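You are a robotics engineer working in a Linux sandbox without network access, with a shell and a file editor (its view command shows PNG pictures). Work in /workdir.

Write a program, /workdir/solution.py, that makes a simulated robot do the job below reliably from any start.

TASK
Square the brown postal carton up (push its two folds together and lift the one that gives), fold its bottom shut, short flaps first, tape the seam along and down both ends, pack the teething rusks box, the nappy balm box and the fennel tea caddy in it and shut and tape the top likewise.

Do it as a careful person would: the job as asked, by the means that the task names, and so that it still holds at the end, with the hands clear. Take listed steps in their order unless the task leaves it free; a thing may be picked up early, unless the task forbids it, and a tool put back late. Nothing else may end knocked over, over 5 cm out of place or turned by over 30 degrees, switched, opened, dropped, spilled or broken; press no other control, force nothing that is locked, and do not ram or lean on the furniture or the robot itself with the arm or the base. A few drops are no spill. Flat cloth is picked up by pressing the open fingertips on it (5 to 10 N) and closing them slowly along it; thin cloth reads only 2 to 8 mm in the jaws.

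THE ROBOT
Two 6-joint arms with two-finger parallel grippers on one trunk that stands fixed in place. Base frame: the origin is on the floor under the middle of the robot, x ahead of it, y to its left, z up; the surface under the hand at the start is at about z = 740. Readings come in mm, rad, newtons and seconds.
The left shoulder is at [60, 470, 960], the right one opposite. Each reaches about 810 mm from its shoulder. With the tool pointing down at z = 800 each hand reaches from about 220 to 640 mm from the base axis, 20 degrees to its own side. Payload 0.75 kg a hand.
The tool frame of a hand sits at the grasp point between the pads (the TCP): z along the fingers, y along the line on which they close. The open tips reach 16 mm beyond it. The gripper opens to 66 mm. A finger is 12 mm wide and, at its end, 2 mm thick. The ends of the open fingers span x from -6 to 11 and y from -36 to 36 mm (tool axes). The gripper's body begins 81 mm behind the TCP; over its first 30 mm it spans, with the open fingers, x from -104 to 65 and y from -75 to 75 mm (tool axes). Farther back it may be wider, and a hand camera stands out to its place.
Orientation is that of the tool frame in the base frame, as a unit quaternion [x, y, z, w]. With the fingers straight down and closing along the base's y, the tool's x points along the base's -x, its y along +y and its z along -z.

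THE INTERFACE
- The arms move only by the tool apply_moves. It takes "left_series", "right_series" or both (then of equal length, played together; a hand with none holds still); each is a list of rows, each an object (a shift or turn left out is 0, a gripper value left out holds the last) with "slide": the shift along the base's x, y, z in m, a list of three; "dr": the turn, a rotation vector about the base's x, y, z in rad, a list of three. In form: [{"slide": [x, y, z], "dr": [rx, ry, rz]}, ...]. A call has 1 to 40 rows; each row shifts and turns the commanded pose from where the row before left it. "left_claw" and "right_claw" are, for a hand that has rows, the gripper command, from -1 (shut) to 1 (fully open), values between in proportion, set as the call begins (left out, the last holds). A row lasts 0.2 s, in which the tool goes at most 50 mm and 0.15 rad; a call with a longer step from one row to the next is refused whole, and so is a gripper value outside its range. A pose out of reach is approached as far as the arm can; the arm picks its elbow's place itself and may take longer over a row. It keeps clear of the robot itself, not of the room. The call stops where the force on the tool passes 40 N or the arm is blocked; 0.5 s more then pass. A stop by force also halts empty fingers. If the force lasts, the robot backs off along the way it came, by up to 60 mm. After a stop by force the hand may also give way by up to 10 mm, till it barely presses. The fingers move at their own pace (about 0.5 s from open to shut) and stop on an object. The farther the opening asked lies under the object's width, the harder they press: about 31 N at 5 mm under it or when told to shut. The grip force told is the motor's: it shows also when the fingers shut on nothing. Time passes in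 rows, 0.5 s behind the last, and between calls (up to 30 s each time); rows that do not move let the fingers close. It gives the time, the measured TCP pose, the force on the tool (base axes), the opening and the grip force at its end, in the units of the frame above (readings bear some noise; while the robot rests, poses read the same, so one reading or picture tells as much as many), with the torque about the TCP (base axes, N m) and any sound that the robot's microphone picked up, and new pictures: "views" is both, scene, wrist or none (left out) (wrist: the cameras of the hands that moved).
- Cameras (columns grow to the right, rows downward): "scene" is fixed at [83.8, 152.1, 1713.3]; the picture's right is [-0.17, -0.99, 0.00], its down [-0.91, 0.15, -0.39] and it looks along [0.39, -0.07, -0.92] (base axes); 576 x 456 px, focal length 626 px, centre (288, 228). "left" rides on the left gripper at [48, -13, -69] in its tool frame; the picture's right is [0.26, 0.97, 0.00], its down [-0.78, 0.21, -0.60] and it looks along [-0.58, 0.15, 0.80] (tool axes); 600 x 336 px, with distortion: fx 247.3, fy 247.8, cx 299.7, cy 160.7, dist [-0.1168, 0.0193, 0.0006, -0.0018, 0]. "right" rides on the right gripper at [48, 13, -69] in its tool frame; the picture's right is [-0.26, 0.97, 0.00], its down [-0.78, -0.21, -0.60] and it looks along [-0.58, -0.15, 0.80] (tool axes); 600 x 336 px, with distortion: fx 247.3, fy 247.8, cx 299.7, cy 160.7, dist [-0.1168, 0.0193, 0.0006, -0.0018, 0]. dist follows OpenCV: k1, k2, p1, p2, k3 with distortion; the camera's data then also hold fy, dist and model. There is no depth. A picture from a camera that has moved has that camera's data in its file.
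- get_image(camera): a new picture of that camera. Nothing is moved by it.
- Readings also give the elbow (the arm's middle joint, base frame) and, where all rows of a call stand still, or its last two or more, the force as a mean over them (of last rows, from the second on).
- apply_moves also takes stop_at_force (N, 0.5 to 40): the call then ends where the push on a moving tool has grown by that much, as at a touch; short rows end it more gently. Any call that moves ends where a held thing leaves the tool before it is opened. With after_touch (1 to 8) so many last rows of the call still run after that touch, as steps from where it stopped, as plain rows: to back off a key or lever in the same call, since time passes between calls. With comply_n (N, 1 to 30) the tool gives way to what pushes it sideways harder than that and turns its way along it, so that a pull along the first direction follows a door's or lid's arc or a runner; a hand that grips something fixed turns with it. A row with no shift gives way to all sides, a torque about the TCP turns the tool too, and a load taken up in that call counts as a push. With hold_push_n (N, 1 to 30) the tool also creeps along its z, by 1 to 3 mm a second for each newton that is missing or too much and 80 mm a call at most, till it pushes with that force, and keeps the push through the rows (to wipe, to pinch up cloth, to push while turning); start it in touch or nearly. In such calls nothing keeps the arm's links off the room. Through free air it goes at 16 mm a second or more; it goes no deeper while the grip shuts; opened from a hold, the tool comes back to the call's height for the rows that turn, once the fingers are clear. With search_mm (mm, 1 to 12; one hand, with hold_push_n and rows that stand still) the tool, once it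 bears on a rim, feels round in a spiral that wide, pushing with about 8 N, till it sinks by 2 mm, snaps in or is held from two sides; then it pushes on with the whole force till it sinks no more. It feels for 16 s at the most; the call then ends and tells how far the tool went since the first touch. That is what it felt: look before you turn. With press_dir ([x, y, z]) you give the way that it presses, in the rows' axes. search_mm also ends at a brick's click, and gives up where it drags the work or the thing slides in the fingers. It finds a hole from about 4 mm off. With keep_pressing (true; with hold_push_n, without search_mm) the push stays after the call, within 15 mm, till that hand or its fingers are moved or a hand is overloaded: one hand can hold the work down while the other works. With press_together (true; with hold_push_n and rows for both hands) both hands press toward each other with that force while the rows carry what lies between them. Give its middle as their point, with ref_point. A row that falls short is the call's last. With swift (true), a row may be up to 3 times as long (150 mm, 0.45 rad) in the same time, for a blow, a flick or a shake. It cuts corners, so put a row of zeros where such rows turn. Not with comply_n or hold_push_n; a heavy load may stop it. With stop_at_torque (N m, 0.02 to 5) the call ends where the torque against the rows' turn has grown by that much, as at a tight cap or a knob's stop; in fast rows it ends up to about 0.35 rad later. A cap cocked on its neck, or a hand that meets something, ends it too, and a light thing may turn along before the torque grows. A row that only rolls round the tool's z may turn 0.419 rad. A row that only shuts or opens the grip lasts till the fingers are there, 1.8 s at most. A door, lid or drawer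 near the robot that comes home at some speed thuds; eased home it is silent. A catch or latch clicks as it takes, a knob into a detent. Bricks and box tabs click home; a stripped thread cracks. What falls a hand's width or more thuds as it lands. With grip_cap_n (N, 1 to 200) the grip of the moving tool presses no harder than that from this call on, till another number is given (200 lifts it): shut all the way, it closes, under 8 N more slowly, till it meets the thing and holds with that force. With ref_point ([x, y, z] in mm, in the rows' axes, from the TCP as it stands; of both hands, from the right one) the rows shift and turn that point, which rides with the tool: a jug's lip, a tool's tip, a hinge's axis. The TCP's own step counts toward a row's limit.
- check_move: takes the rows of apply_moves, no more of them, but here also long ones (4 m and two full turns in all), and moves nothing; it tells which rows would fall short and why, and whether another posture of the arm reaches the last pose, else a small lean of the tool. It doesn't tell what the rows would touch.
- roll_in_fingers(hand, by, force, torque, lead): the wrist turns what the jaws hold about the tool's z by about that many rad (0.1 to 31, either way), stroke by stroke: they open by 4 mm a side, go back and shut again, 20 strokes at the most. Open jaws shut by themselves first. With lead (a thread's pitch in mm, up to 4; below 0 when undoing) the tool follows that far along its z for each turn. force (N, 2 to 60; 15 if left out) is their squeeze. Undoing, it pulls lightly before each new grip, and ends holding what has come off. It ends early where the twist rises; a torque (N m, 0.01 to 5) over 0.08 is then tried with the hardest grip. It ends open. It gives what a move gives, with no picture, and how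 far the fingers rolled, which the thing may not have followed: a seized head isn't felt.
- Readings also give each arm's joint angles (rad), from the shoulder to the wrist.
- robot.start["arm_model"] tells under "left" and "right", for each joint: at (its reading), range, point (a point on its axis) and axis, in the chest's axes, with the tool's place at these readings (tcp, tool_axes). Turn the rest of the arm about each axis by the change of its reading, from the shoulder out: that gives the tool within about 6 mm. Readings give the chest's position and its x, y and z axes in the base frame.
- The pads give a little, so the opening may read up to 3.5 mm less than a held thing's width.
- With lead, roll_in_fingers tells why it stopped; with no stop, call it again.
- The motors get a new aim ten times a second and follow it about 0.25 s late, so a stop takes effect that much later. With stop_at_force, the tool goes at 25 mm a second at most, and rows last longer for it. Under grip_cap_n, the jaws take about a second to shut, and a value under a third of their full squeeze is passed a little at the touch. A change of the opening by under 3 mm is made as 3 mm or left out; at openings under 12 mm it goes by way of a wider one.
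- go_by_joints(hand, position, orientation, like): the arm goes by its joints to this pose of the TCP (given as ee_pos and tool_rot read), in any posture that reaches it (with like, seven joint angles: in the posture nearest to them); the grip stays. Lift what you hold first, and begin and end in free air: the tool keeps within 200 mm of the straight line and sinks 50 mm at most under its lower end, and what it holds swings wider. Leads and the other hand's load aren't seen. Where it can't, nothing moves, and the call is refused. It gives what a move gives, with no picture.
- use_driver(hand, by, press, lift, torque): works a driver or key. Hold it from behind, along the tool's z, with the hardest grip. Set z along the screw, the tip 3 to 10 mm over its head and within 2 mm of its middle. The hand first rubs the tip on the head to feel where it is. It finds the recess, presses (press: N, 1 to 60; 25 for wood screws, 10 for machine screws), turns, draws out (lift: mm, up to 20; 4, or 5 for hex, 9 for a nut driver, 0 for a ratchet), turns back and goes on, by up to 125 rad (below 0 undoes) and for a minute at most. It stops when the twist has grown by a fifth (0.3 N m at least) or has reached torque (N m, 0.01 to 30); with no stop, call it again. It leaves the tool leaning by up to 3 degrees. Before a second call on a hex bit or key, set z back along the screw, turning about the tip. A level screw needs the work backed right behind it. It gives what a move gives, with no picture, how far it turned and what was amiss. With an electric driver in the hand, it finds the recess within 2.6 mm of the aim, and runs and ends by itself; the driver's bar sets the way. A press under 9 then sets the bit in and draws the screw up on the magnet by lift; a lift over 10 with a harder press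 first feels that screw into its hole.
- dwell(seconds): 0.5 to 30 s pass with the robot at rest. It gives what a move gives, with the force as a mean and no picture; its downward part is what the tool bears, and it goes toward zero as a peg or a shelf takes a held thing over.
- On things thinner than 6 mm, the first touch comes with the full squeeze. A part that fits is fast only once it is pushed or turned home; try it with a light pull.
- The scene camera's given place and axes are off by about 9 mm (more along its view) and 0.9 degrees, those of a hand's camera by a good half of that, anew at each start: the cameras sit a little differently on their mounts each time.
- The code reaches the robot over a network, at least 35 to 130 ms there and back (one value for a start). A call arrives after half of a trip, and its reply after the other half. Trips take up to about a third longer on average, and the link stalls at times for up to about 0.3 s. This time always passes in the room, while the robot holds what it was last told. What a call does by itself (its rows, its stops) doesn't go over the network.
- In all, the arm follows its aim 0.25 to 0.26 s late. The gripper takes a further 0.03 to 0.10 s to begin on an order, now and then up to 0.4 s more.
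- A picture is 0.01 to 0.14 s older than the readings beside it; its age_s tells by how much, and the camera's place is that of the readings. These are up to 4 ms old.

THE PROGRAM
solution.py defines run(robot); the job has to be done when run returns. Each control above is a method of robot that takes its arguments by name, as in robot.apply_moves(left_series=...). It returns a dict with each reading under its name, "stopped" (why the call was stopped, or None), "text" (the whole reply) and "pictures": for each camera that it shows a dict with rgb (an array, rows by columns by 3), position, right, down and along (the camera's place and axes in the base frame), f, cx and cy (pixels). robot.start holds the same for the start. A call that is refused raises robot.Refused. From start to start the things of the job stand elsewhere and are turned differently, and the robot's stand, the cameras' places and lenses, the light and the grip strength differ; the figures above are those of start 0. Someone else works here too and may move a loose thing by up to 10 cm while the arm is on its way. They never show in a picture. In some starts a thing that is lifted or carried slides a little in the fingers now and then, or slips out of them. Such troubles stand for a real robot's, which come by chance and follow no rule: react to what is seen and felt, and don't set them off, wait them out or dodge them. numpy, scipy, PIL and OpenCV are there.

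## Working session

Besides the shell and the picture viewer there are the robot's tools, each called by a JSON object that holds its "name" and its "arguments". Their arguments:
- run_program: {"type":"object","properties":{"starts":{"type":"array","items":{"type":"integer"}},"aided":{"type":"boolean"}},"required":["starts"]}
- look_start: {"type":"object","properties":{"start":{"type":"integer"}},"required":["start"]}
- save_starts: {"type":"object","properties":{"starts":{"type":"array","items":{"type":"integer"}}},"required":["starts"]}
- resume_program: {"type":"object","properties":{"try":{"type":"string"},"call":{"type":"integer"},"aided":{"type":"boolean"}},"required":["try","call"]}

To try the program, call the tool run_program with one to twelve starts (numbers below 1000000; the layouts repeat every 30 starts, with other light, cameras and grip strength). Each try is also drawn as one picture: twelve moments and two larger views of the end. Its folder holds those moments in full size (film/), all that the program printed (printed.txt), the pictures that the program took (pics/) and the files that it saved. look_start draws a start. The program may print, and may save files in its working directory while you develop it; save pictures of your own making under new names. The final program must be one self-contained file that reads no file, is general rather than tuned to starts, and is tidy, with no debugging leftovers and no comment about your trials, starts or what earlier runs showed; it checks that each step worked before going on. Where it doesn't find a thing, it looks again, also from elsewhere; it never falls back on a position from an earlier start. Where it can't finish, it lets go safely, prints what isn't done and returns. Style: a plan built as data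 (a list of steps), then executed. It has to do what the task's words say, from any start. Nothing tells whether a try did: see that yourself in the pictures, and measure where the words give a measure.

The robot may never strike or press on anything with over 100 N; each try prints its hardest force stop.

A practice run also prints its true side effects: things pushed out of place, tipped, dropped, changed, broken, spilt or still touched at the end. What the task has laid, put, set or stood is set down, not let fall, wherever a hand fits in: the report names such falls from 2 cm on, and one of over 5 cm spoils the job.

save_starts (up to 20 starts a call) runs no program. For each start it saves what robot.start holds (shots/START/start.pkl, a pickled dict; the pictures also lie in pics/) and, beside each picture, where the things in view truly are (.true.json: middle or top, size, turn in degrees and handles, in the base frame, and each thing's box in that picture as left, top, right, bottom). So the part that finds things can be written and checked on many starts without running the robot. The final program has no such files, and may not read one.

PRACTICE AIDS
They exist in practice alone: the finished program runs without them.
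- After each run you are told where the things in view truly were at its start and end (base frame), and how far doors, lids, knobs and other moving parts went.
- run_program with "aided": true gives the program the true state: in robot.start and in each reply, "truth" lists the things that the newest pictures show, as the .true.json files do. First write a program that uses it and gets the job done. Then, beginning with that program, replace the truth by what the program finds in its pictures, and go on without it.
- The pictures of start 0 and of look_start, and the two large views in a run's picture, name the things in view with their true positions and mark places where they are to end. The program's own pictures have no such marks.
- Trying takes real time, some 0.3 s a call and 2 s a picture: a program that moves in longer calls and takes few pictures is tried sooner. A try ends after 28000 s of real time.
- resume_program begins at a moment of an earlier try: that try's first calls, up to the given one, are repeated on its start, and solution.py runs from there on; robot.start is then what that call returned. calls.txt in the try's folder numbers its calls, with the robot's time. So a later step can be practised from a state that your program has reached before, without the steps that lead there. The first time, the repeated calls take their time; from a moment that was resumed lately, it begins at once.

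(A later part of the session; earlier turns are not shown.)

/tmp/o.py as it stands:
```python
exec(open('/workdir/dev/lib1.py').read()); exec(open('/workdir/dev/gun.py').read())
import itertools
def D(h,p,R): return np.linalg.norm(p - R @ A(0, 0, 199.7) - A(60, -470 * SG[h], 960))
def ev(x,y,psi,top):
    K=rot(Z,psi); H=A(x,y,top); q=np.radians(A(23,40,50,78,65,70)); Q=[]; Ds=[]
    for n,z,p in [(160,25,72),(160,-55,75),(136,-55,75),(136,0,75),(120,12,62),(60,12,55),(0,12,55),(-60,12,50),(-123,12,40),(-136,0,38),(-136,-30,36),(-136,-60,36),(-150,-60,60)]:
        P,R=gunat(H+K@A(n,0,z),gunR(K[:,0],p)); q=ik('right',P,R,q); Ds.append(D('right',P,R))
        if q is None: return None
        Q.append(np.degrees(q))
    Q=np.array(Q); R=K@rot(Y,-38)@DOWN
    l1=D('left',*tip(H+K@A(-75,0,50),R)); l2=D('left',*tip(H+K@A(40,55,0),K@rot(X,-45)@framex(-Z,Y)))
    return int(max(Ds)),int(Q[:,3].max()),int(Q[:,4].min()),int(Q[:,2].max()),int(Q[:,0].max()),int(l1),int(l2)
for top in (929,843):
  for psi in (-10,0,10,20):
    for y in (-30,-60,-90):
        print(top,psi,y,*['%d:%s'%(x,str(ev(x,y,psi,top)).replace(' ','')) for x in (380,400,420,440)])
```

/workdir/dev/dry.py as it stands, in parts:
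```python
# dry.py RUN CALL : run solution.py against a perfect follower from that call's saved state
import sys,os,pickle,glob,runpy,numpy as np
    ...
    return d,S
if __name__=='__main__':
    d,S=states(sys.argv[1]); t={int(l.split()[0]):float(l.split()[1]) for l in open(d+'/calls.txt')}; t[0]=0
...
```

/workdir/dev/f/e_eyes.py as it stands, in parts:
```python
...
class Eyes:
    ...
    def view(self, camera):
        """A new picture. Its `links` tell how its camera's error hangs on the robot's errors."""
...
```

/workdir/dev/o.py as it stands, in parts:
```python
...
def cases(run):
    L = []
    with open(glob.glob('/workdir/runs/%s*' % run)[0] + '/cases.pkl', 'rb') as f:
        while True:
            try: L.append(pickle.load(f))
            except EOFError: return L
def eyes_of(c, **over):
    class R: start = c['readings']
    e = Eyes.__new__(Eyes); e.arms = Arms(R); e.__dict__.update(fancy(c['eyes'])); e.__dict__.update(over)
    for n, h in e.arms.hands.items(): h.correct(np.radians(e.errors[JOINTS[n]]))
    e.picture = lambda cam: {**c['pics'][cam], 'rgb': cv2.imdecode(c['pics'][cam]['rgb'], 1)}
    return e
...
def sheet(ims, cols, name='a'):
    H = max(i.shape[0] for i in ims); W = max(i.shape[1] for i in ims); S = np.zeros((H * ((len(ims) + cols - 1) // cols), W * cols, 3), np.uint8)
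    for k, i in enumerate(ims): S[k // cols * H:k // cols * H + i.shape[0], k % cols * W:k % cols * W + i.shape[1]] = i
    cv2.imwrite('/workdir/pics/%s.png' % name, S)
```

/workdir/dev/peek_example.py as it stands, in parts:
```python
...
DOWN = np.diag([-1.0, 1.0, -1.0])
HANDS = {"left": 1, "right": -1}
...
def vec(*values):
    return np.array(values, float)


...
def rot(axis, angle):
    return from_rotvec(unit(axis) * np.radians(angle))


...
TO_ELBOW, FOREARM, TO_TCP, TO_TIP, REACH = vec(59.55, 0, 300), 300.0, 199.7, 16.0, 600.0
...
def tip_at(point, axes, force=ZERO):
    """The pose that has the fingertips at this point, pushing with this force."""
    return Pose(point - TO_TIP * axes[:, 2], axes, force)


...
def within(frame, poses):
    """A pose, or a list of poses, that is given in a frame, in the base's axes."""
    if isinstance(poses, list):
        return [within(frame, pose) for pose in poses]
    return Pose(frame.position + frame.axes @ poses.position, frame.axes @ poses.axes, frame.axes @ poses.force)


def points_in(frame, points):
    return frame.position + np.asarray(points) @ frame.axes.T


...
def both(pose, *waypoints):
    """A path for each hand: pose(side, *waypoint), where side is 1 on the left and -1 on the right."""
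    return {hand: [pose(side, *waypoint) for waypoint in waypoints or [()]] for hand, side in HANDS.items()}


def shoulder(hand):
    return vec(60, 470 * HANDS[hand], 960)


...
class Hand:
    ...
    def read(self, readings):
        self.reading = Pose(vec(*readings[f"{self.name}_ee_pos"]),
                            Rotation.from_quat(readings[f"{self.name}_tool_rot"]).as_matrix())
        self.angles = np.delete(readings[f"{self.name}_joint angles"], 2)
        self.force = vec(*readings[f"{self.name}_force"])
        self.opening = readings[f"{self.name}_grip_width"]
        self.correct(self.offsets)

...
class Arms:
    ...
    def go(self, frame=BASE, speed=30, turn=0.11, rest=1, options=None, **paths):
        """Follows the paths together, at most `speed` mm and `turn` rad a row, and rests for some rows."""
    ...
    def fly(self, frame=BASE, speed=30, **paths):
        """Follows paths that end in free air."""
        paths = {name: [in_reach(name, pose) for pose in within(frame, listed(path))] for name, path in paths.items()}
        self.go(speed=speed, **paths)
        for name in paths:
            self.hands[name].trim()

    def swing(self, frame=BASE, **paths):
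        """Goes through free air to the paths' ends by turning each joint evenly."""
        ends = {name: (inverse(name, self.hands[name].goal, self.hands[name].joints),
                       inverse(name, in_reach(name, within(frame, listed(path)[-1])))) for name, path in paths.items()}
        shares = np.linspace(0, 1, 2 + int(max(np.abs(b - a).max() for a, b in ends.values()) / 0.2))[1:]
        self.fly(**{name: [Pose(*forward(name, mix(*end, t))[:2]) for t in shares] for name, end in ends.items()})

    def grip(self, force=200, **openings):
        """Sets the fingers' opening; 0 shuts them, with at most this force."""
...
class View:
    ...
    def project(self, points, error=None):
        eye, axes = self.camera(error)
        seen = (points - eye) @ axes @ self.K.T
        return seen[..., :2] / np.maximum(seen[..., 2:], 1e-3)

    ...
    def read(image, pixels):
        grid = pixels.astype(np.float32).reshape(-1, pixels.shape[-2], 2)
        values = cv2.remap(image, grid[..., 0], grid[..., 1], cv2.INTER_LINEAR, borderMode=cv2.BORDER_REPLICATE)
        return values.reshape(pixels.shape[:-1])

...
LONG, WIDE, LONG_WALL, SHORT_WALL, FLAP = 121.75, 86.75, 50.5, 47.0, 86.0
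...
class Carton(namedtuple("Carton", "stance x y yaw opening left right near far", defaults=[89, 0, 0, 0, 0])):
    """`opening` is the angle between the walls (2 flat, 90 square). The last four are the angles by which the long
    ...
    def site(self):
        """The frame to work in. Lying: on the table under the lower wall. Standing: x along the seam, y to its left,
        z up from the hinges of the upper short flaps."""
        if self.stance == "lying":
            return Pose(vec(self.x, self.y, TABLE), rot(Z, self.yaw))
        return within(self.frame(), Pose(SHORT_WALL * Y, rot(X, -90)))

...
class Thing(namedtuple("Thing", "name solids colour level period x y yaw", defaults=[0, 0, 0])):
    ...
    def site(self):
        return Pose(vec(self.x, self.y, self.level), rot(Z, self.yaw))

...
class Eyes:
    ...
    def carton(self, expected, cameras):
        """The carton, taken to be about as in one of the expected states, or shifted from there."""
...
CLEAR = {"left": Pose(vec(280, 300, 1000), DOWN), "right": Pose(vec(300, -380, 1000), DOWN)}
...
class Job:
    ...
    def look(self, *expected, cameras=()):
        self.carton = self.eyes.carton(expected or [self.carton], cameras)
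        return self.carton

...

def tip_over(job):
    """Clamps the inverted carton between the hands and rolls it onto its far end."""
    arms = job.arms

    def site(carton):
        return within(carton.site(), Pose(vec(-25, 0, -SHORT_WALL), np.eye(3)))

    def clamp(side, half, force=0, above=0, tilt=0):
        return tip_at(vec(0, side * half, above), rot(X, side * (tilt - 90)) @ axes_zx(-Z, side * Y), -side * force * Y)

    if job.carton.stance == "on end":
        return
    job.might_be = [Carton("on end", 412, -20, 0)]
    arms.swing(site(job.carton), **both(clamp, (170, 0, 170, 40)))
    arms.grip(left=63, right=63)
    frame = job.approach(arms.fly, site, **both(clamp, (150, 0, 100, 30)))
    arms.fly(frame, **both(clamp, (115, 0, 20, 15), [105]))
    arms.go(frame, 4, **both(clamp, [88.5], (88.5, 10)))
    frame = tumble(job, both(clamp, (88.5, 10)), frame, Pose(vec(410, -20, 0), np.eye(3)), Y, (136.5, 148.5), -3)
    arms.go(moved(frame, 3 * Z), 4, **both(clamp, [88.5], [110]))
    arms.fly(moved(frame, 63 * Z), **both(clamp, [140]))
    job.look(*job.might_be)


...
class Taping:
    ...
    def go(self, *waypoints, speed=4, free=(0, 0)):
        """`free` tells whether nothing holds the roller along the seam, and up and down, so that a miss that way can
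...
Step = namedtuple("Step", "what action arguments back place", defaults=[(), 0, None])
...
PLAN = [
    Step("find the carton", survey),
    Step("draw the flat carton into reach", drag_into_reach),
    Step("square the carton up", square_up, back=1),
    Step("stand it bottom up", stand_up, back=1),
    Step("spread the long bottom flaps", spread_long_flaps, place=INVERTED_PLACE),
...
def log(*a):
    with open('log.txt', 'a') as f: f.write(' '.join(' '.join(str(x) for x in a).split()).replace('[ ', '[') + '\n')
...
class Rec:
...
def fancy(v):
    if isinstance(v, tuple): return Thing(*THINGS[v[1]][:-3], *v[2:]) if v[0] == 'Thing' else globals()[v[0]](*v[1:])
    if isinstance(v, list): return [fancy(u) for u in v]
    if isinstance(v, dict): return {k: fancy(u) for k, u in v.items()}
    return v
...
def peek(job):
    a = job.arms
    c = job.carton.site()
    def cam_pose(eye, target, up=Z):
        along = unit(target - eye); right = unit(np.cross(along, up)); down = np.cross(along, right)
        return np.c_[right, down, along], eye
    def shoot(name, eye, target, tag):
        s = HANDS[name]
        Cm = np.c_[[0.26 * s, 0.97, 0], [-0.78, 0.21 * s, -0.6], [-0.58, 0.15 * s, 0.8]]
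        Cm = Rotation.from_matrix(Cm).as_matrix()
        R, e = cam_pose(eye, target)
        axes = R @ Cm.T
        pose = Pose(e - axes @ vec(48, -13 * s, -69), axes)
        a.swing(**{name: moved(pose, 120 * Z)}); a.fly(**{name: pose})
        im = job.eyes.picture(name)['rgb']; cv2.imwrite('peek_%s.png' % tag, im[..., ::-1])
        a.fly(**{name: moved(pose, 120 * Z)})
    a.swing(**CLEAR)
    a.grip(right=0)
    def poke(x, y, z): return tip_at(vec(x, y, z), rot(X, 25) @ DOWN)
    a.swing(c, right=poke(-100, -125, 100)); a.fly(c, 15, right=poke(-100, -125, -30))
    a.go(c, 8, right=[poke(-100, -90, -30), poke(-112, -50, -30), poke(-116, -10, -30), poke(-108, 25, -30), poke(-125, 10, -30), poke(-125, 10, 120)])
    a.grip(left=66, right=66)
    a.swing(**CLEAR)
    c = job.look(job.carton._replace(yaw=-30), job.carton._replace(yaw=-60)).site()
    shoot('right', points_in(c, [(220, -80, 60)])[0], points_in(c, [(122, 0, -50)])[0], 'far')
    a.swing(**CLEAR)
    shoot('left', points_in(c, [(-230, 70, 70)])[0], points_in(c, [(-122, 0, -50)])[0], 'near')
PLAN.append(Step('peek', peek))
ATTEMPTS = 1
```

{"name": "resume_program", "arguments": {"try": "runs/096_start107", "call": 610, "aided": true}}

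```text
start 107: the program ran to its end; ended at 1204 s after 33 calls; force stops 0; side effects: none; picture: runs/099_start107/film.png
truly, at the start (base frame, mm): brown postal carton middle [399.0, 21.0, 742.0], turned -79.0 degrees; teething rusks box middle [460.0, 330.0, 779.0], turned -74.0 degrees; brown postal carton inside top [355.0, 12.0, 828.0], turned -79.0 degrees; nappy balm box middle [292.0, 281.0, 761.0], turned -70.0 degrees; fennel tea caddy middle [376.0, 306.0, 780.0], turned -74.0 degrees; brown postal carton front bottom flap middle [307.0, 3.0, 742.0], turned to 0.0 degrees (shut 90.0, open 0.0); brown postal carton left bottom flap middle [304.0, 38.0, 749.0], turned to 0.0 degrees (shut 90.0, open 0.0); brown postal carton left wall middle [392.0, 55.0, 749.0], turned to 2.0 degrees (shut 90.0, open 0.0); brown postal carton back bottom flap middle [339.0, -164.0, 752.0], turned to 0.0 degrees (shut 90.0, open 0.0); brown postal carton back wall middle [431.0, -146.0, 752.0], turned to 178.0 degrees (shut 90.0, open 0.0); brown postal carton front top flap middle [491.0, 39.0, 742.0], turned to 0.0 degrees (shut 90.0, open 0.0); brown postal carton left top flap middle [480.0, 73.0, 749.0], turned to 0.0 degrees (shut 90.0, open 0.0); brown postal carton back top flap middle [523.0, -128.0, 752.0], turned to 0.0 degrees (shut 90.0, open 0.0); cream goods tray middle [378.0, 306.0, 747.0], turned -74.0 degrees; red tape gun middle [505.0, -390.0, 769.0], turned 6.0 degrees
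truly, at the end (base frame, mm): brown postal carton middle [391.0, 94.0, 792.0], turned -7.0 degrees; brown postal carton front top flap middle [386.0, 51.0, 843.0], turned to 90.3 degrees (shut 90.0, open 0.0); brown postal carton left top flap middle [306.0, 18.0, 839.0], turned to 90.0 degrees (shut 90.0, open 0.0); brown postal carton right top flap middle [462.0, -3.0, 836.0], turned to 94.0 degrees (shut 90.0, open 0.0); brown postal carton back top flap middle [382.0, -36.0, 843.0], turned to 89.9 degrees (shut 90.0, open 0.0); brown postal carton left wall middle [263.0, 22.0, 792.0], turned to 87.7 degrees (shut 90.0, open 0.0); brown postal carton back wall middle [377.0, -79.0, 792.0], turned to 92.3 degrees (shut 90.0, open 0.0); cream goods tray middle [378.0, 306.0, 747.0], turned -74.0 degrees; red tape gun middle [513.0, -387.0, 769.0], turned 6.0 degrees; brown postal carton right wall middle [505.0, -7.0, 792.0], turned to 87.7 degrees (shut 90.0, open 0.0)
truly, parts that move: brown postal carton front bottom flap turns from 90 (shut) to 0 (open) degrees: 0 at the start, 0 to 0 on the way, 0 at the end; brown postal carton left bottom flap turns from 90 (shut) to 0 (open) degrees: 0 at the start, 0 to 0 on the way, 0 at the end; brown postal carton left wall turns from 90 (shut) to 0 (open) degrees: 2 at the start, 2 to 87.7 on the way, 87.7 at the end; brown postal carton back bottom flap turns from 90 (shut) to 0 (open) degrees: 0 at the start, 0 to 0 on the way, 0 at the end; brown postal carton back wall turns from 90 (shut) to 0 (open) degrees: 178 at the start, 92.3 to 178 on the way, 92.3 at the end; brown postal carton front top flap turns from 90 (shut) to 0 (open) degrees: 0 at the start, 0 to 90.3 on the way, 90.3 at the end; brown postal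 carton left top flap turns from 90 (shut) to 0 (open) degrees: 0 at the start, 0 to 90 on the way, 90 at the end; brown postal carton back top flap turns from 90 (shut) to 0 (open) degrees: 0 at the start, 0 to 89.9 on the way, 89.9 at the end
Trying to peek: the right hand can't reach [523. -66. 964.].
Not done: peek
```

```bash
cd /workdir && cat runs/099_start107/log.txt | tail -4; python3 -c "
import cv2,numpy as np
a=[cv2.imread('runs/099_start107/peek_%s.png'%t) for t in ('far','near')]
a=[cv2.resize(i[40:300,130:470],None,fx=2,fy=2,interpolation=cv2.INTER_CUBIC) for i in a if i is not None]
cv2.imwrite('pics/a.png',np.clip(np.hstack(a)*1.4,0,255).astype('uint8'))"
```

```text
637 carton 3 upright [384 8 -7 88 90 90 90 94] err [-0.8 -2.3 -0.1] [0 -2 -2 2 -2] 3.0s
640 carton 3 upright [384 8 -7 88 90 90 90 94] err [-0.8 -1.9 -0. ] [0 -3 -3 2 -2] 3.0s
643 carton 3 upright [384 8 -7 88 90 90 90 94] err [-0.7 -1.6 0. ] [0 -3 -3 2 -2] 2.8s
===== END[ WARN:0@0.007] global loadsave.cpp:275 findDecoder imread_('runs/099_start107/peek_far.png'): can't open/read file: check file path/integrity
[ WARN:0@0.007] global loadsave.cpp:275 findDecoder imread_('runs/099_start107/peek_near.png'): can't open/read file: check file path/integrity
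Traceback (most recent call last):
  File "<string>", line 5, in <module>
    cv2.imwrite('pics/a.png',np.clip(np.hstack(a)*1.4,0,255).astype('uint8'))
                                     ~~~~~~~~~^^^
ValueError: need at least one array to concatenate
```

View /workdir/pics/a.png

```text
The path /workdir/pics/a.png does not exist. Please provide a valid path.
```

```bash
cd /workdir && python3 - <<'EOF'
s=open('solution.py').read()
i=s.index("    a.swing(**CLEAR)\n    a.grip(right=0)\n    def poke(x, y, z)")
s=s[:i]+'''    a.swing(**CLEAR)
    a.grip(left=0, right=0)
    def poke(side, x, z, t=0):
        p = rot(Z, -t) @ vec(-x * side, 62 * side, z)
        return tip_at(p, rot(Y, side * -10) @ DOWN)
    a.swing(c, **both(poke, (150, 100))); a.fly(c, 15, **both(poke, (150, -30)))
    a.go(c, 8, **both(poke, *[(124, -30, t) for t in range(0, 81, 5)], (145, -30, 80), (145, 130, 80)))
    a.grip(left=66, right=66)
    a.swing(**CLEAR)
    c = job.look(job.carton._replace(yaw=-30), job.carton._replace(yaw=-60)).site()
    for name, side in HANDS.items():
        with suppress(Trouble):
            shoot(name, points_in(c, [(-230 * side, -20, 70)])[0], points_in(c, [(-122 * side, 0, -50)])[0], 'near' if side > 0 else 'far')
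        a.swing(**CLEAR)
PLAN.append(Step('peek', peek))
ATTEMPTS = 1
'''
open('solution.py','w').write(s)
EOF
cp solution.py dev/peek_example.py
```

```text
(no output)
```

{"name": "resume_program", "arguments": {"try": "runs/096_start107", "call": 610, "aided": true}}

```text
start 107: the program ran to its end; ended at 1184 s after 26 calls; force stops 0; side effects: none; picture: runs/100_start107/film.png
truly, at the start (base frame, mm): brown postal carton middle [399.0, 21.0, 742.0], turned -79.0 degrees; teething rusks box middle [460.0, 330.0, 779.0], turned -74.0 degrees; brown postal carton inside top [355.0, 12.0, 828.0], turned -79.0 degrees; nappy balm box middle [292.0, 281.0, 761.0], turned -70.0 degrees; fennel tea caddy middle [376.0, 306.0, 780.0], turned -74.0 degrees; brown postal carton front bottom flap middle [307.0, 3.0, 742.0], turned to 0.0 degrees (shut 90.0, open 0.0); brown postal carton left bottom flap middle [304.0, 38.0, 749.0], turned to 0.0 degrees (shut 90.0, open 0.0); brown postal carton left wall middle [392.0, 55.0, 749.0], turned to 2.0 degrees (shut 90.0, open 0.0); brown postal carton back bottom flap middle [339.0, -164.0, 752.0], turned to 0.0 degrees (shut 90.0, open 0.0); brown postal carton back wall middle [431.0, -146.0, 752.0], turned to 178.0 degrees (shut 90.0, open 0.0); brown postal carton front top flap middle [491.0, 39.0, 742.0], turned to 0.0 degrees (shut 90.0, open 0.0); brown postal carton left top flap middle [480.0, 73.0, 749.0], turned to 0.0 degrees (shut 90.0, open 0.0); brown postal carton back top flap middle [523.0, -128.0, 752.0], turned to 0.0 degrees (shut 90.0, open 0.0); cream goods tray middle [378.0, 306.0, 747.0], turned -74.0 degrees; red tape gun middle [505.0, -390.0, 769.0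], turned 6.0 degrees
truly, at the end (base frame, mm): brown postal carton middle [364.0, 17.0, 792.0], turned 13.0 degrees; brown postal carton back top flap middle [400.0, -109.0, 843.0], turned to 89.9 degrees (shut 90.0, open 0.0); brown postal carton left top flap middle [310.0, -83.0, 839.0], turned to 90.0 degrees (shut 90.0, open 0.0); brown postal carton front top flap middle [374.0, -25.0, 843.0], turned to 90.3 degrees (shut 90.0, open 0.0); brown postal carton back wall middle [410.0, -151.0, 792.0], turned to 92.3 degrees (shut 90.0, open 0.0); cream goods tray middle [378.0, 306.0, 747.0], turned -74.0 degrees; brown postal carton right top flap middle [464.0, -51.0, 836.0], turned to 94.6 degrees (shut 90.0, open 0.0); brown postal carton left wall middle [269.0, -95.0, 792.0], turned to 87.7 degrees (shut 90.0, open 0.0); red tape gun middle [513.0, -387.0, 769.0], turned 6.0 degrees; brown postal carton right wall middle [506.0, -39.0, 792.0], turned to 87.7 degrees (shut 90.0, open 0.0)
truly, parts that move: brown postal carton front bottom flap turns from 90 (shut) to 0 (open) degrees: 0 at the start, 0 to 0 on the way, 0 at the end; brown postal carton left bottom flap turns from 90 (shut) to 0 (open) degrees: 0 at the start, 0 to 0 on the way, 0 at the end; brown postal carton left wall turns from 90 (shut) to 0 (open) degrees: 2 at the start, 2 to 87.7 on the way, 87.7 at the end; brown postal carton back bottom flap turns from 90 (shut) to 0 (open) degrees: 0 at the start, 0 to 0 on the way, 0 at the end; brown postal carton back wall turns from 90 (shut) to 0 (open) degrees: 178 at the start, 92.3 to 178 on the way, 92.3 at the end; brown postal carton front top flap turns from 90 (shut) to 0 (open) degrees: 0 at the start, 0 to 90.3 on the way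, 90.3 at the end; brown postal carton left top flap turns from 90 (shut) to 0 (open) degrees: 0 at the start, 0 to 90 on the way, 90 at the end; brown postal carton back top flap turns from 90 (shut) to 0 (open) degrees: 0 at the start, 0 to 89.9 on the way, 89.9 at the end
Trying to peek: the right hand can't reach [ 528. -111.  948.].
Not done: peek
```

```bash
cd /workdir && cat runs/100_start107/log.txt | tail -4; python3 -c "
import cv2,numpy as np
a=[cv2.imread('runs/100_start107/peek_%s.png'%t) for t in ('far','near')]
a=[cv2.resize(i[40:300,130:470],None,fx=2,fy=2,interpolation=cv2.INTER_CUBIC) for i in a if i is not None]
cv2.imwrite('pics/a.png',np.clip(np.hstack(a)*1.4,0,255).astype('uint8'))"
```

```text
630 carton 3 upright [387 -67 13 88 90 90 90 95] err [-1.2 -1.6 -0.5] [0 -2 -2 2 -3] 3.0s
633 carton 3 upright [387 -67 13 88 90 90 90 95] err [-1. -1.3 -0.4] [0 -3 -3 2 -3] 2.9s
636 carton 3 upright [387 -67 13 88 90 90 90 95] err [-0.9 -1.2 -0.4] [0 -3 -3 2 -3] 2.9s
===== END[ WARN:0@0.007] global loadsave.cpp:275 findDecoder imread_('runs/100_start107/peek_far.png'): can't open/read file: check file path/integrity
[ WARN:0@0.007] global loadsave.cpp:275 findDecoder imread_('runs/100_start107/peek_near.png'): can't open/read file: check file path/integrity
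Traceback (most recent call last):
  File "<string>", line 5, in <module>
    cv2.imwrite('pics/a.png',np.clip(np.hstack(a)*1.4,0,255).astype('uint8'))
                                     ~~~~~~~~~^^^
ValueError: need at least one array to concatenate
```

View /workdir/pics/a.png

```text
The path /workdir/pics/a.png does not exist. Please provide a valid path.
```

```bash
cd /workdir && sed -i 's|return tip_at(p, rot(Y, side \* -10) @ DOWN)|return tip_at(p, DOWN if side > 0 else rot(Z, -t / 2) @ rot(X, 35 - t / 3) @ DOWN)|' solution.py && cp solution.py dev/peek_example.py && python3 - <<'EOF'
exec(open('/workdir/dev/o.py').read())
c=Carton('upright',387,-67,13).site()
def poke(side, x, z, t=0):
    p = rot(Z, -t) @ vec(-x * side, 62 * side, z)
    return tip_at(p, DOWN if side > 0 else rot(Z, -t / 2) @ rot(X, 35 - t / 3) @ DOWN)
for n,P in both(poke,(150,100),(150,-30),*[(124,-30,t) for t in (0,20,40,60,80)],(145,130,80)).items():
    print(n,[int(np.linalg.norm(p.position-TO_TCP*p.axes[:,2]-shoulder(n))) for p in within(c,P)])
EOF
```

```text
left [571, 540, 543, 510, 495, 500, 525, 549]
right [595, 575, 550, 502, 455, 415, 390, 440]
```

{"name": "resume_program", "arguments": {"try": "runs/096_start107", "call": 610, "aided": true}}

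```text
start 107: the program ran to its end; ended at 1209 s after 20 calls; force stops 0; side effects: none; picture: runs/101_start107/film.png
truly, at the start (base frame, mm): brown postal carton middle [399.0, 21.0, 742.0], turned -79.0 degrees; teething rusks box middle [460.0, 330.0, 779.0], turned -74.0 degrees; brown postal carton inside top [355.0, 12.0, 828.0], turned -79.0 degrees; nappy balm box middle [292.0, 281.0, 761.0], turned -70.0 degrees; fennel tea caddy middle [376.0, 306.0, 780.0], turned -74.0 degrees; brown postal carton front bottom flap middle [307.0, 3.0, 742.0], turned to 0.0 degrees (shut 90.0, open 0.0); brown postal carton left bottom flap middle [304.0, 38.0, 749.0], turned to 0.0 degrees (shut 90.0, open 0.0); brown postal carton left wall middle [392.0, 55.0, 749.0], turned to 2.0 degrees (shut 90.0, open 0.0); brown postal carton back bottom flap middle [339.0, -164.0, 752.0], turned to 0.0 degrees (shut 90.0, open 0.0); brown postal carton back wall middle [431.0, -146.0, 752.0], turned to 178.0 degrees (shut 90.0, open 0.0); brown postal carton front top flap middle [491.0, 39.0, 742.0], turned to 0.0 degrees (shut 90.0, open 0.0); brown postal carton left top flap middle [480.0, 73.0, 749.0], turned to 0.0 degrees (shut 90.0, open 0.0); brown postal carton back top flap middle [523.0, -128.0, 752.0], turned to 0.0 degrees (shut 90.0, open 0.0); cream goods tray middle [378.0, 306.0, 747.0], turned -74.0 degrees; red tape gun middle [505.0, -390.0, 769.0], turned 6.0 degrees
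truly, at the end (base frame, mm): brown postal carton middle [491.0, -39.0, 792.0], turned -76.0 degrees; cream goods tray middle [378.0, 306.0, 747.0], turned -74.0 degrees; brown postal carton right top flap middle [424.0, -140.0, 836.0], turned to 94.6 degrees (shut 90.0, open 0.0); brown postal carton right wall middle [436.0, -182.0, 792.0], turned to 87.8 degrees (shut 90.0, open 0.0); red tape gun middle [513.0, -387.0, 769.0], turned 6.0 degrees; brown postal carton left wall middle [378.0, 55.0, 792.0], turned to 87.8 degrees (shut 90.0, open 0.0); brown postal carton back top flap middle [365.0, -77.0, 843.0], turned to 89.9 degrees (shut 90.0, open 0.0); brown postal carton left top flap middle [390.0, 14.0, 839.0], turned to 90.0 degrees (shut 90.0, open 0.0); brown postal carton back wall middle [323.0, -87.0, 792.0], turned to 92.2 degrees (shut 90.0, open 0.0); brown postal carton front top flap middle [449.0, -50.0, 843.0], turned to 90.2 degrees (shut 90.0, open 0.0)
truly, parts that move: brown postal carton front bottom flap turns from 90 (shut) to 0 (open) degrees: 0 at the start, 0 to 0 on the way, 0 at the end; brown postal carton left bottom flap turns from 90 (shut) to 0 (open) degrees: 0 at the start, 0 to 0 on the way, 0 at the end; brown postal carton left wall turns from 90 (shut) to 0 (open) degrees: 2 at the start, 2 to 87.8 on the way, 87.8 at the end; brown postal carton back bottom flap turns from 90 (shut) to 0 (open) degrees: 0 at the start, 0 to 0 on the way, 0 at the end; brown postal carton back wall turns from 90 (shut) to 0 (open) degrees: 178 at the start, 92.2 to 178 on the way, 92.2 at the end; brown postal carton front top flap turns from 90 (shut) to 0 (open) degrees: 0 at the start, 0 to 90.3 on the way, 90.2 at the end; brown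 postal carton left top flap turns from 90 (shut) to 0 (open) degrees: 0 at the start, 0 to 90 on the way, 90 at the end; brown postal carton back top flap turns from 90 (shut) to 0 (open) degrees: 0 at the start, 0 to 89.9 on the way, 89.9 at the end
The carton is packed and taped.
```

```bash
cd /workdir && cat runs/101_start107/log.txt | tail -4; python3 -c "
import cv2,numpy as np
a=[cv2.imread('runs/101_start107/peek_%s.png'%t) for t in ('far','near')]
a=[cv2.resize(i[40:300,130:470],None,fx=2,fy=2,interpolation=cv2.INTER_CUBIC) for i in a if i is not None]
cv2.imwrite('pics/a.png',np.clip(np.hstack(a)*1.4,0,255).astype('uint8'))"
```

```text
===== 22 stand_clear call 610 t1146
620 carton 1 upright [407 -63 -76 88 90 90 90 95] err [-1.9 -5.3 0. ] [0 -1 -1 2 -3] 0.4s
===== END
```

View /workdir/pics/a.png

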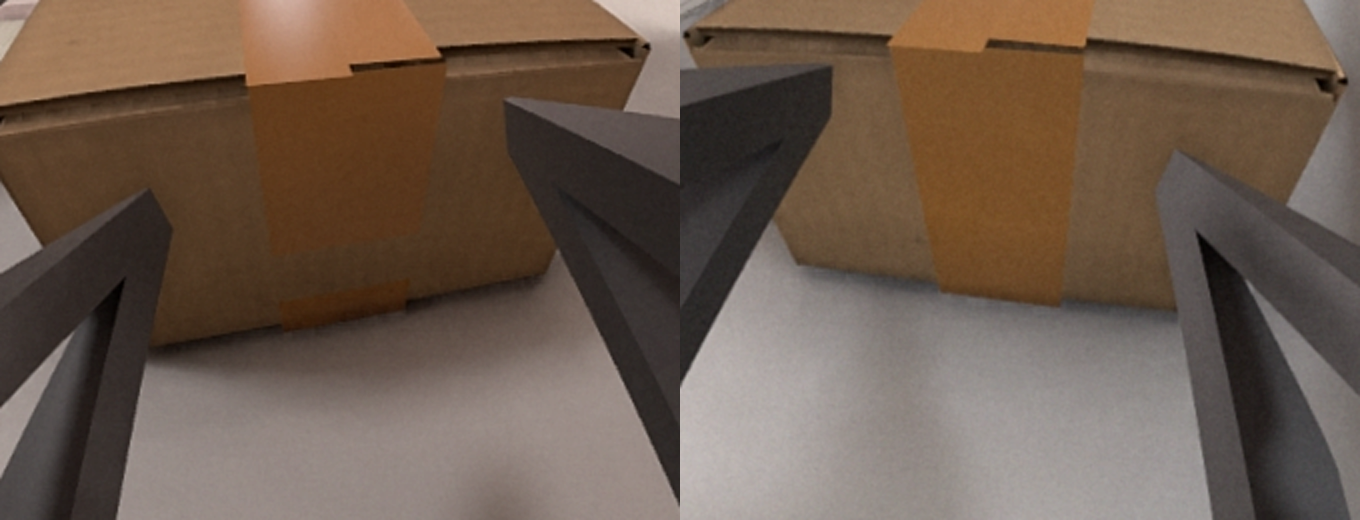

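```bash
cd /workdir && ls runs/101_start107/pics | tail -8; grep " T " runs/096_start107/log.txt | head -32; ls -t pics | head -30
```

```text
664_right.json
664_right.png
674_scene.json
674_scene.png
677_left.json
677_left.png
682_right.json
682_right.png
163 T [160 50 56] (0, 0) > [162 -108 48] p56 e [2 -2 2] M0.2 w22 D501
167 T [160 40 56] > [160 7 39] p56 e [1 -2 1] M0.3 w22 D512
171 T [158 -44 58] > [153 0 -47] p59 e [1 0 0] M0.2 w22 D483
175 T [150 -46 58] > [149 -2 -46] p59 e [2 -2 1] M0.2 w22 D477
179 T [135 -46 77] (-3, 0) > [133 0 -45] p77 e [2 -2 0] M-0.7 w22 D540 rip
183 T [135 -28 77] (-5.5, 0) > [134 1 -29] p76 e [2 0 1] M-0.8 w24 D548 rip
187 T [135 -6 75] (-5.5, 0) > [134 3 -10] p74 e [2 -4 3] M-0.7 w24 D549 rip
191 T [132 20 66] > [136 2 17] p66 e [-1 0 5] M0.2 w22 D516
195 T [108 20 66] > [113 4 16] p66 e [-1 -1 3] M0.2 w22 D498
199 T [102 11 66] (-1.5, -8) > [103 3 10] p64 e [2 -2 2] M-0.7 w23 D491 rip
203 T [78 11 66] (-1.5, -8) > [83 -3 10] p63 e [2 -1 2] M-0.6 w23 D468 rip
210 T [48 11 66] (-1.5, -8) > [56 -4 10] p63 e [1 -1 3] M-0.5 w23 D445 rip
214 T [18 11 66] (-1.5, -8) > [23 1 10] p63 e [3 -2 2] M-0.6 w23 D420 rip
218 T [-12 11 66] (-1.5, -8) > [-5 1 10] p63 e [0 0 1] M-0.6 w23 D395 rip, rip
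222 T [-42 11 66] (-1.5, -8) > [-34 2 10] p63 e [0 0 2] M-0.6 w23 D374 rip
226 T [-72 11 66] (-1.5, -8) > [-61 0 10] p62 e [1 1 2] M-0.5 w23 D352 rip
230 T [-102 11 66] (-1.5, -8) > [-94 -1 10] p63 e [2 0 3] M-0.7 w23 D331 rip
234 T [-124 11 66] (-1.5, -8) > [-118 0 10] p63 e [2 -1 4] M-0.7 w23 D319 rip
239 T [-143 8 28] > [-141 -1 8] p28 e [1 0 4] M0.3 w22 D198
243 T [-142 -11 28] > [-142 0 -14] p28 e [0 1 5] M0.4 w22 D187
247 T [-135 -11 28] (6, 0) > [-136 -1 -16] p28 e [1 -1 4] M0.7 w23 D186 rip
251 T [-135 -25 28] (7, -1) > [-135 -3 -35] p29 e [1 -1 4] M0.6 w23 D179
255 T [-135 -39 28] (7, -1) > [-136 -5 -50] p30 e [2 0 4] M0.7 w23 D174
259 T [-157 6 38] > [-178 6 -11] p44 e [1 0 3] M0.3 w23 D223
263 T [-165 60 45] > [-191 -1 41] p52 e [4 1 5] M0.4 w23 D276
267 T [-100 85 60] (0, 0) > [-129 -197 72] p66 e [2 0 3] M0.1 w23 D336 snap
491 T [160 50 56] (0, 0) > [162 -111 53] p56 e [1 -3 1] M0.2 w22 D494
495 T [160 40 56] > [157 8 39] p56 e [1 -4 1] M0.2 w22 D502
499 T [158 -44 58] > [156 4 -46] p59 e [1 -5 1] M0.2 w22 D492
503 T [150 -46 58] > [151 4 -48] p58 e [0 -4 0] M0.2 w22 D485
507 T [135 -46 77] (-3, 0) > [134 5 -47] p77 e [-2 -3 1] M-0.7 w22 D545 rip
511 T [135 -28 77] (-5.5, 0) > [134 7 -32] p77 e [-2 -3 0] M-0.7 w24 D551 rip
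a.png
b.png
s0.png
sheet18.png
sheet12.png
sheet6.png
sheet0.png
```

```bash
cd /workdir && cat > dev/near.py <<'EOF'
import sys, glob, re, os
for d in sorted(sum((glob.glob('/workdir/runs/%s*' % a) for a in sys.argv[1:]), [])):
    out = []; cur = None
    for l in open(d + '/log.txt'):
        m = re.match(r'(\d+) T \[(-?\d+) (-?\d+) (-?\d+)\](.*?)> \[(-?\d+) (-?\d+) (-?\d+)\] p(-?\d+).* M(\S+) w\d+ D\d+ ?(.*)', l)
        if not m: continue
        n, a, b, p, push, x, y, z, pit, M, snd = m.groups()
        if a == '-143': cur = []; out.append(cur)
        if cur is not None and a == '-135': cur.append('%s,%s p%s M%s%s' % (x, z, pit, M, '*' if 'rip' in snd else ''))
        elif cur is not None and int(a) < -99 and int(p) > 30 and int(p) < 61:
            if snd: cur.append('[%s %s]' % (a, snd))
        if a == '160': cur = None
    for c in out: print(os.path.basename(d)[:3], os.path.basename(d)[9:], ' | '.join(c))
EOF
python3 dev/near.py 095 096
```

```text
095 100 -135,-13 p28 M0.9* | -136,-32 p29 M0.8* | -136,-48 p30 M0.9* | [-165 snap]
095 100 -136,-17 p30 M1.0* | -136,-35 p32 M1.1* | -136,-46 p32 M1.0* | [-165 snap]
095 101 -135,-11 p28 M1.0* | -135,-29 p28 M0.8* | -135,-44 p28 M0.9* | [-165 snap]
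095 101 -135,-15 p29 M1.0* | -136,-34 p30 M0.9* | -136,-48 p31 M1.0* | [-165 snap]
095 102 -135,-26 p33 M0.7 | -136,-32 p35 M0.8 | -136,-34 p35 M0.9* | -137,-52 p37 M0.8* | [-165 snap]
095 102 -138,-26 p34 M0.8 | -138,-28 p35 M0.8 | -137,-32 p37 M1.0* | -137,-49 p37 M0.8* | [-165 snap]
095 91 -136,-20 p31 M0.7* | -136,-40 p32 M0.5 | -134,-46 p31 M0.6 | [-100 snap]
095 91 -136,-23 p32 M0.7 | -135,-28 p34 M0.9* | -138,-47 p35 M0.9* | [-165 snap]
095 92 -135,-14 p28 M0.9* | -135,-32 p29 M0.7* | -137,-49 p30 M0.9* | [-165 snap]
095 92 -135,-14 p29 M0.9* | -136,-30 p30 M0.9* | -135,-47 p30 M0.8* | [-165 snap]
095 93 -137,-18 p31 M0.8* | -136,-34 p30 M0.7* | -135,-47 p31 M0.8* | [-165 snap]
095 93 -135,-17 p30 M0.9* | -136,-34 p30 M0.9* | -135,-45 p30 M0.9* | [-165 snap]
095 94 -136,-25 p32 M0.8 | -135,-28 p33 M0.8* | -136,-47 p34 M0.9* | [-165 snap]
095 94 -138,-21 p32 M0.8 | -137,-24 p34 M0.8* | -137,-41 p34 M0.9 | [-157 rip] | [-165 snap]
095 95 -135,-11 p28 M0.8* | -135,-28 p29 M0.8* | -136,-45 p30 M0.8* | [-165 snap]
095 95 -135,-16 p30 M0.9* | -135,-36 p31 M1.0* | -135,-48 p31 M0.9* | [-165 snap]
095 96 -134,-21 p30 M0.8* | -136,-41 p31 M0.9 | -135,-49 p31 M0.8* | [-165 snap]
095 96 -136,-24 p32 M1.0* | -138,-40 p33 M0.9 | -137,-47 p33 M0.9* | [-165 snap]
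095 97 -136,-15 p28 M1.0* | -135,-33 p29 M0.9* | -135,-48 p29 M0.9* | [-165 snap]
095 97 -137,-19 p30 M0.9* | -137,-36 p31 M1.0* | -135,-50 p31 M1.0* | [-165 snap]
095 98 -136,-18 p31 M0.9* | -135,-35 p31 M0.9* | -135,-49 p32 M0.9* | [-165 snap]
095 98 -137,-27 p33 M1.0* | -137,-42 p34 M1.0* | -137,-46 p34 M0.9 | [-165 snap]
095 99 -136,-19 p30 M0.9* | -137,-35 p30 M0.9* | -135,-50 p30 M1.0* | [-165 snap]
095 99 -136,-15 p30 M1.0* | -136,-32 p31 M1.0* | -136,-49 p31 M1.0* | [-165 snap]
096 103 -135,-22 p31 M0.7 | -136,-29 p33 M0.9* | -135,-47 p34 M0.6 | [-100 snap]
096 103 -136,-22 p32 M0.8* | -136,-39 p33 M0.8 | -136,-49 p34 M0.8 | [-165 snap]
096 104 -136,-19 p30 M0.9* | -135,-37 p30 M1.0* | -135,-49 p30 M0.9* | [-165 snap]
096 104 -137,-20 p31 M1.0* | -135,-37 p31 M1.0* | -137,-51 p32 M1.0* | [-165 snap]
096 105 -136,-17 p30 M0.8* | -136,-38 p31 M0.6* | -135,-49 p31 M0.8* | [-165 snap]
096 105 -137,-20 p32 M0.8* | -136,-38 p33 M0.9* | -137,-50 p33 M0.9* | [-165 snap]
096 106 -135,-19 p29 M0.9* | -135,-37 p30 M0.7* | -135,-48 p30 M0.9* | [-165 snap]
096 106 -138,-21 p32 M0.9* | -137,-38 p32 M1.0* | -136,-49 p33 M0.9* | [-165 snap]
096 107 -136,-16 p28 M0.7* | -135,-35 p29 M0.6 | -136,-50 p30 M0.7 | [-100 snap]
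096 107 -136,-22 p30 M0.9* | -137,-41 p32 M0.8 | -137,-51 p32 M0.8* | [-165 snap]
096 108 -136,-18 p30 M0.9* | -135,-36 p30 M0.8* | -137,-47 p30 M0.8* | [-165 snap]
096 108 -137,-16 p30 M0.9* | -136,-34 p31 M0.9* | -136,-47 p31 M0.9* | [-165 snap]
096 109 -135,-15 p30 M0.8 | -136,-21 p31 M0.9* | -136,-38 p32 M0.8* | -136,-46 p32 M0.8* | [-165 snap]
096 109 -136,-26 p33 M0.8* | -137,-44 p34 M0.8 | -136,-50 p33 M0.8 | [-165 snap]
096 116 -137,-17 p30 M0.7* | -136,-34 p30 M0.8* | -136,-49 p31 M0.8* | [-165 snap]
096 116 -137,-21 p32 M0.9* | -135,-37 p32 M0.9* | -136,-47 p33 M0.9* | [-165 snap]
096 117 -136,-14 p29 M0.9* | -136,-33 p30 M0.9* | -135,-47 p30 M0.8* | [-165 snap]
096 117 -136,-16 p30 M1.0* | -135,-32 p31 M1.0* | -136,-50 p32 M1.1* | [-165 snap]
096 118 -135,-17 p30 M0.9* | -136,-36 p30 M0.8* | -136,-50 p31 M0.8* | [-165 snap]
096 118 -136,-25 p32 M0.9* | -138,-45 p33 M0.9* | [-165 snap]
096 119 -136,-20 p30 M0.8* | -136,-37 p31 M0.7* | -134,-51 p31 M0.8* | [-165 snap]
096 119 -137,-23 p33 M0.8* | -136,-39 p34 M0.8 | -136,-46 p34 M0.8* | [-165 snap]
096 120 -134,-24 p31 M0.8* | -137,-46 p33 M0.7 | -136,-53 p33 M0.7 | [-100 snap]
096 120 -136,-27 p33 M0.9* | -136,-46 p35 M0.8* | -136,-52 p35 M0.8 | [-165 snap]
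```

```bash
cd /workdir && cat > dev/tail.py <<'EOF'
# rectified pictures of the end wall that is up while the carton stands on end (bottom tape's cut end)
exec(open('/workdir/dev/o.py').read())
def rect(view, origin, u, v, U, V, sc=1.2):
    a, b = np.meshgrid(np.arange(U[0], U[1], 1 / sc), np.arange(V[0], V[1], 1 / sc))
    P = origin + a[..., None] * u + b[..., None] * v
    px = view.project(P).astype(np.float32)
    return cv2.remap(view.rgb[..., ::-1], px[..., 0], px[..., 1], cv2.INTER_CUBIC)
if __name__ == '__main__':
  ims = []
  for d in sorted(sum((glob.glob('/workdir/runs/%s*' % a) for a in sys.argv[1:]), [])):
    C = [c for c in cases(os.path.basename(d)) if c['kind'] == 'carton' and c['step'] == 'tip_over'][-1]
    e = eyes_of(C); exp, cams = fancy(C['args']); c = e.carton(exp, cams)
    if c.stance != 'on end': continue
    v = e.view('scene'); s = c.site()
    im = rect(v, s.position - SHORT_WALL * s.axes[:, 2] + 123.5 * Z, s.axes[:, 1], s.axes[:, 2], (-55, 55), (-60, 60), 1.4)
    im = np.clip(im * (150. / np.median(im[..., 2])), 0, 255).astype(np.uint8)
    for t in range(0, 101, 10): cv2.line(im, (0, int((t + 60 - 52.25) * 1.4)), (10 if t % 50 else 20, int((t + 60 - 52.25) * 1.4)), (255, 255, 255), 1)
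    cv2.putText(im, os.path.basename(d)[9:], (60, 160), 0, .5, (0, 255, 255), 1); ims.append(im)
  sheet(ims, 8)
EOF
python3 dev/tail.py 095 096
```

```text
(no output)
```

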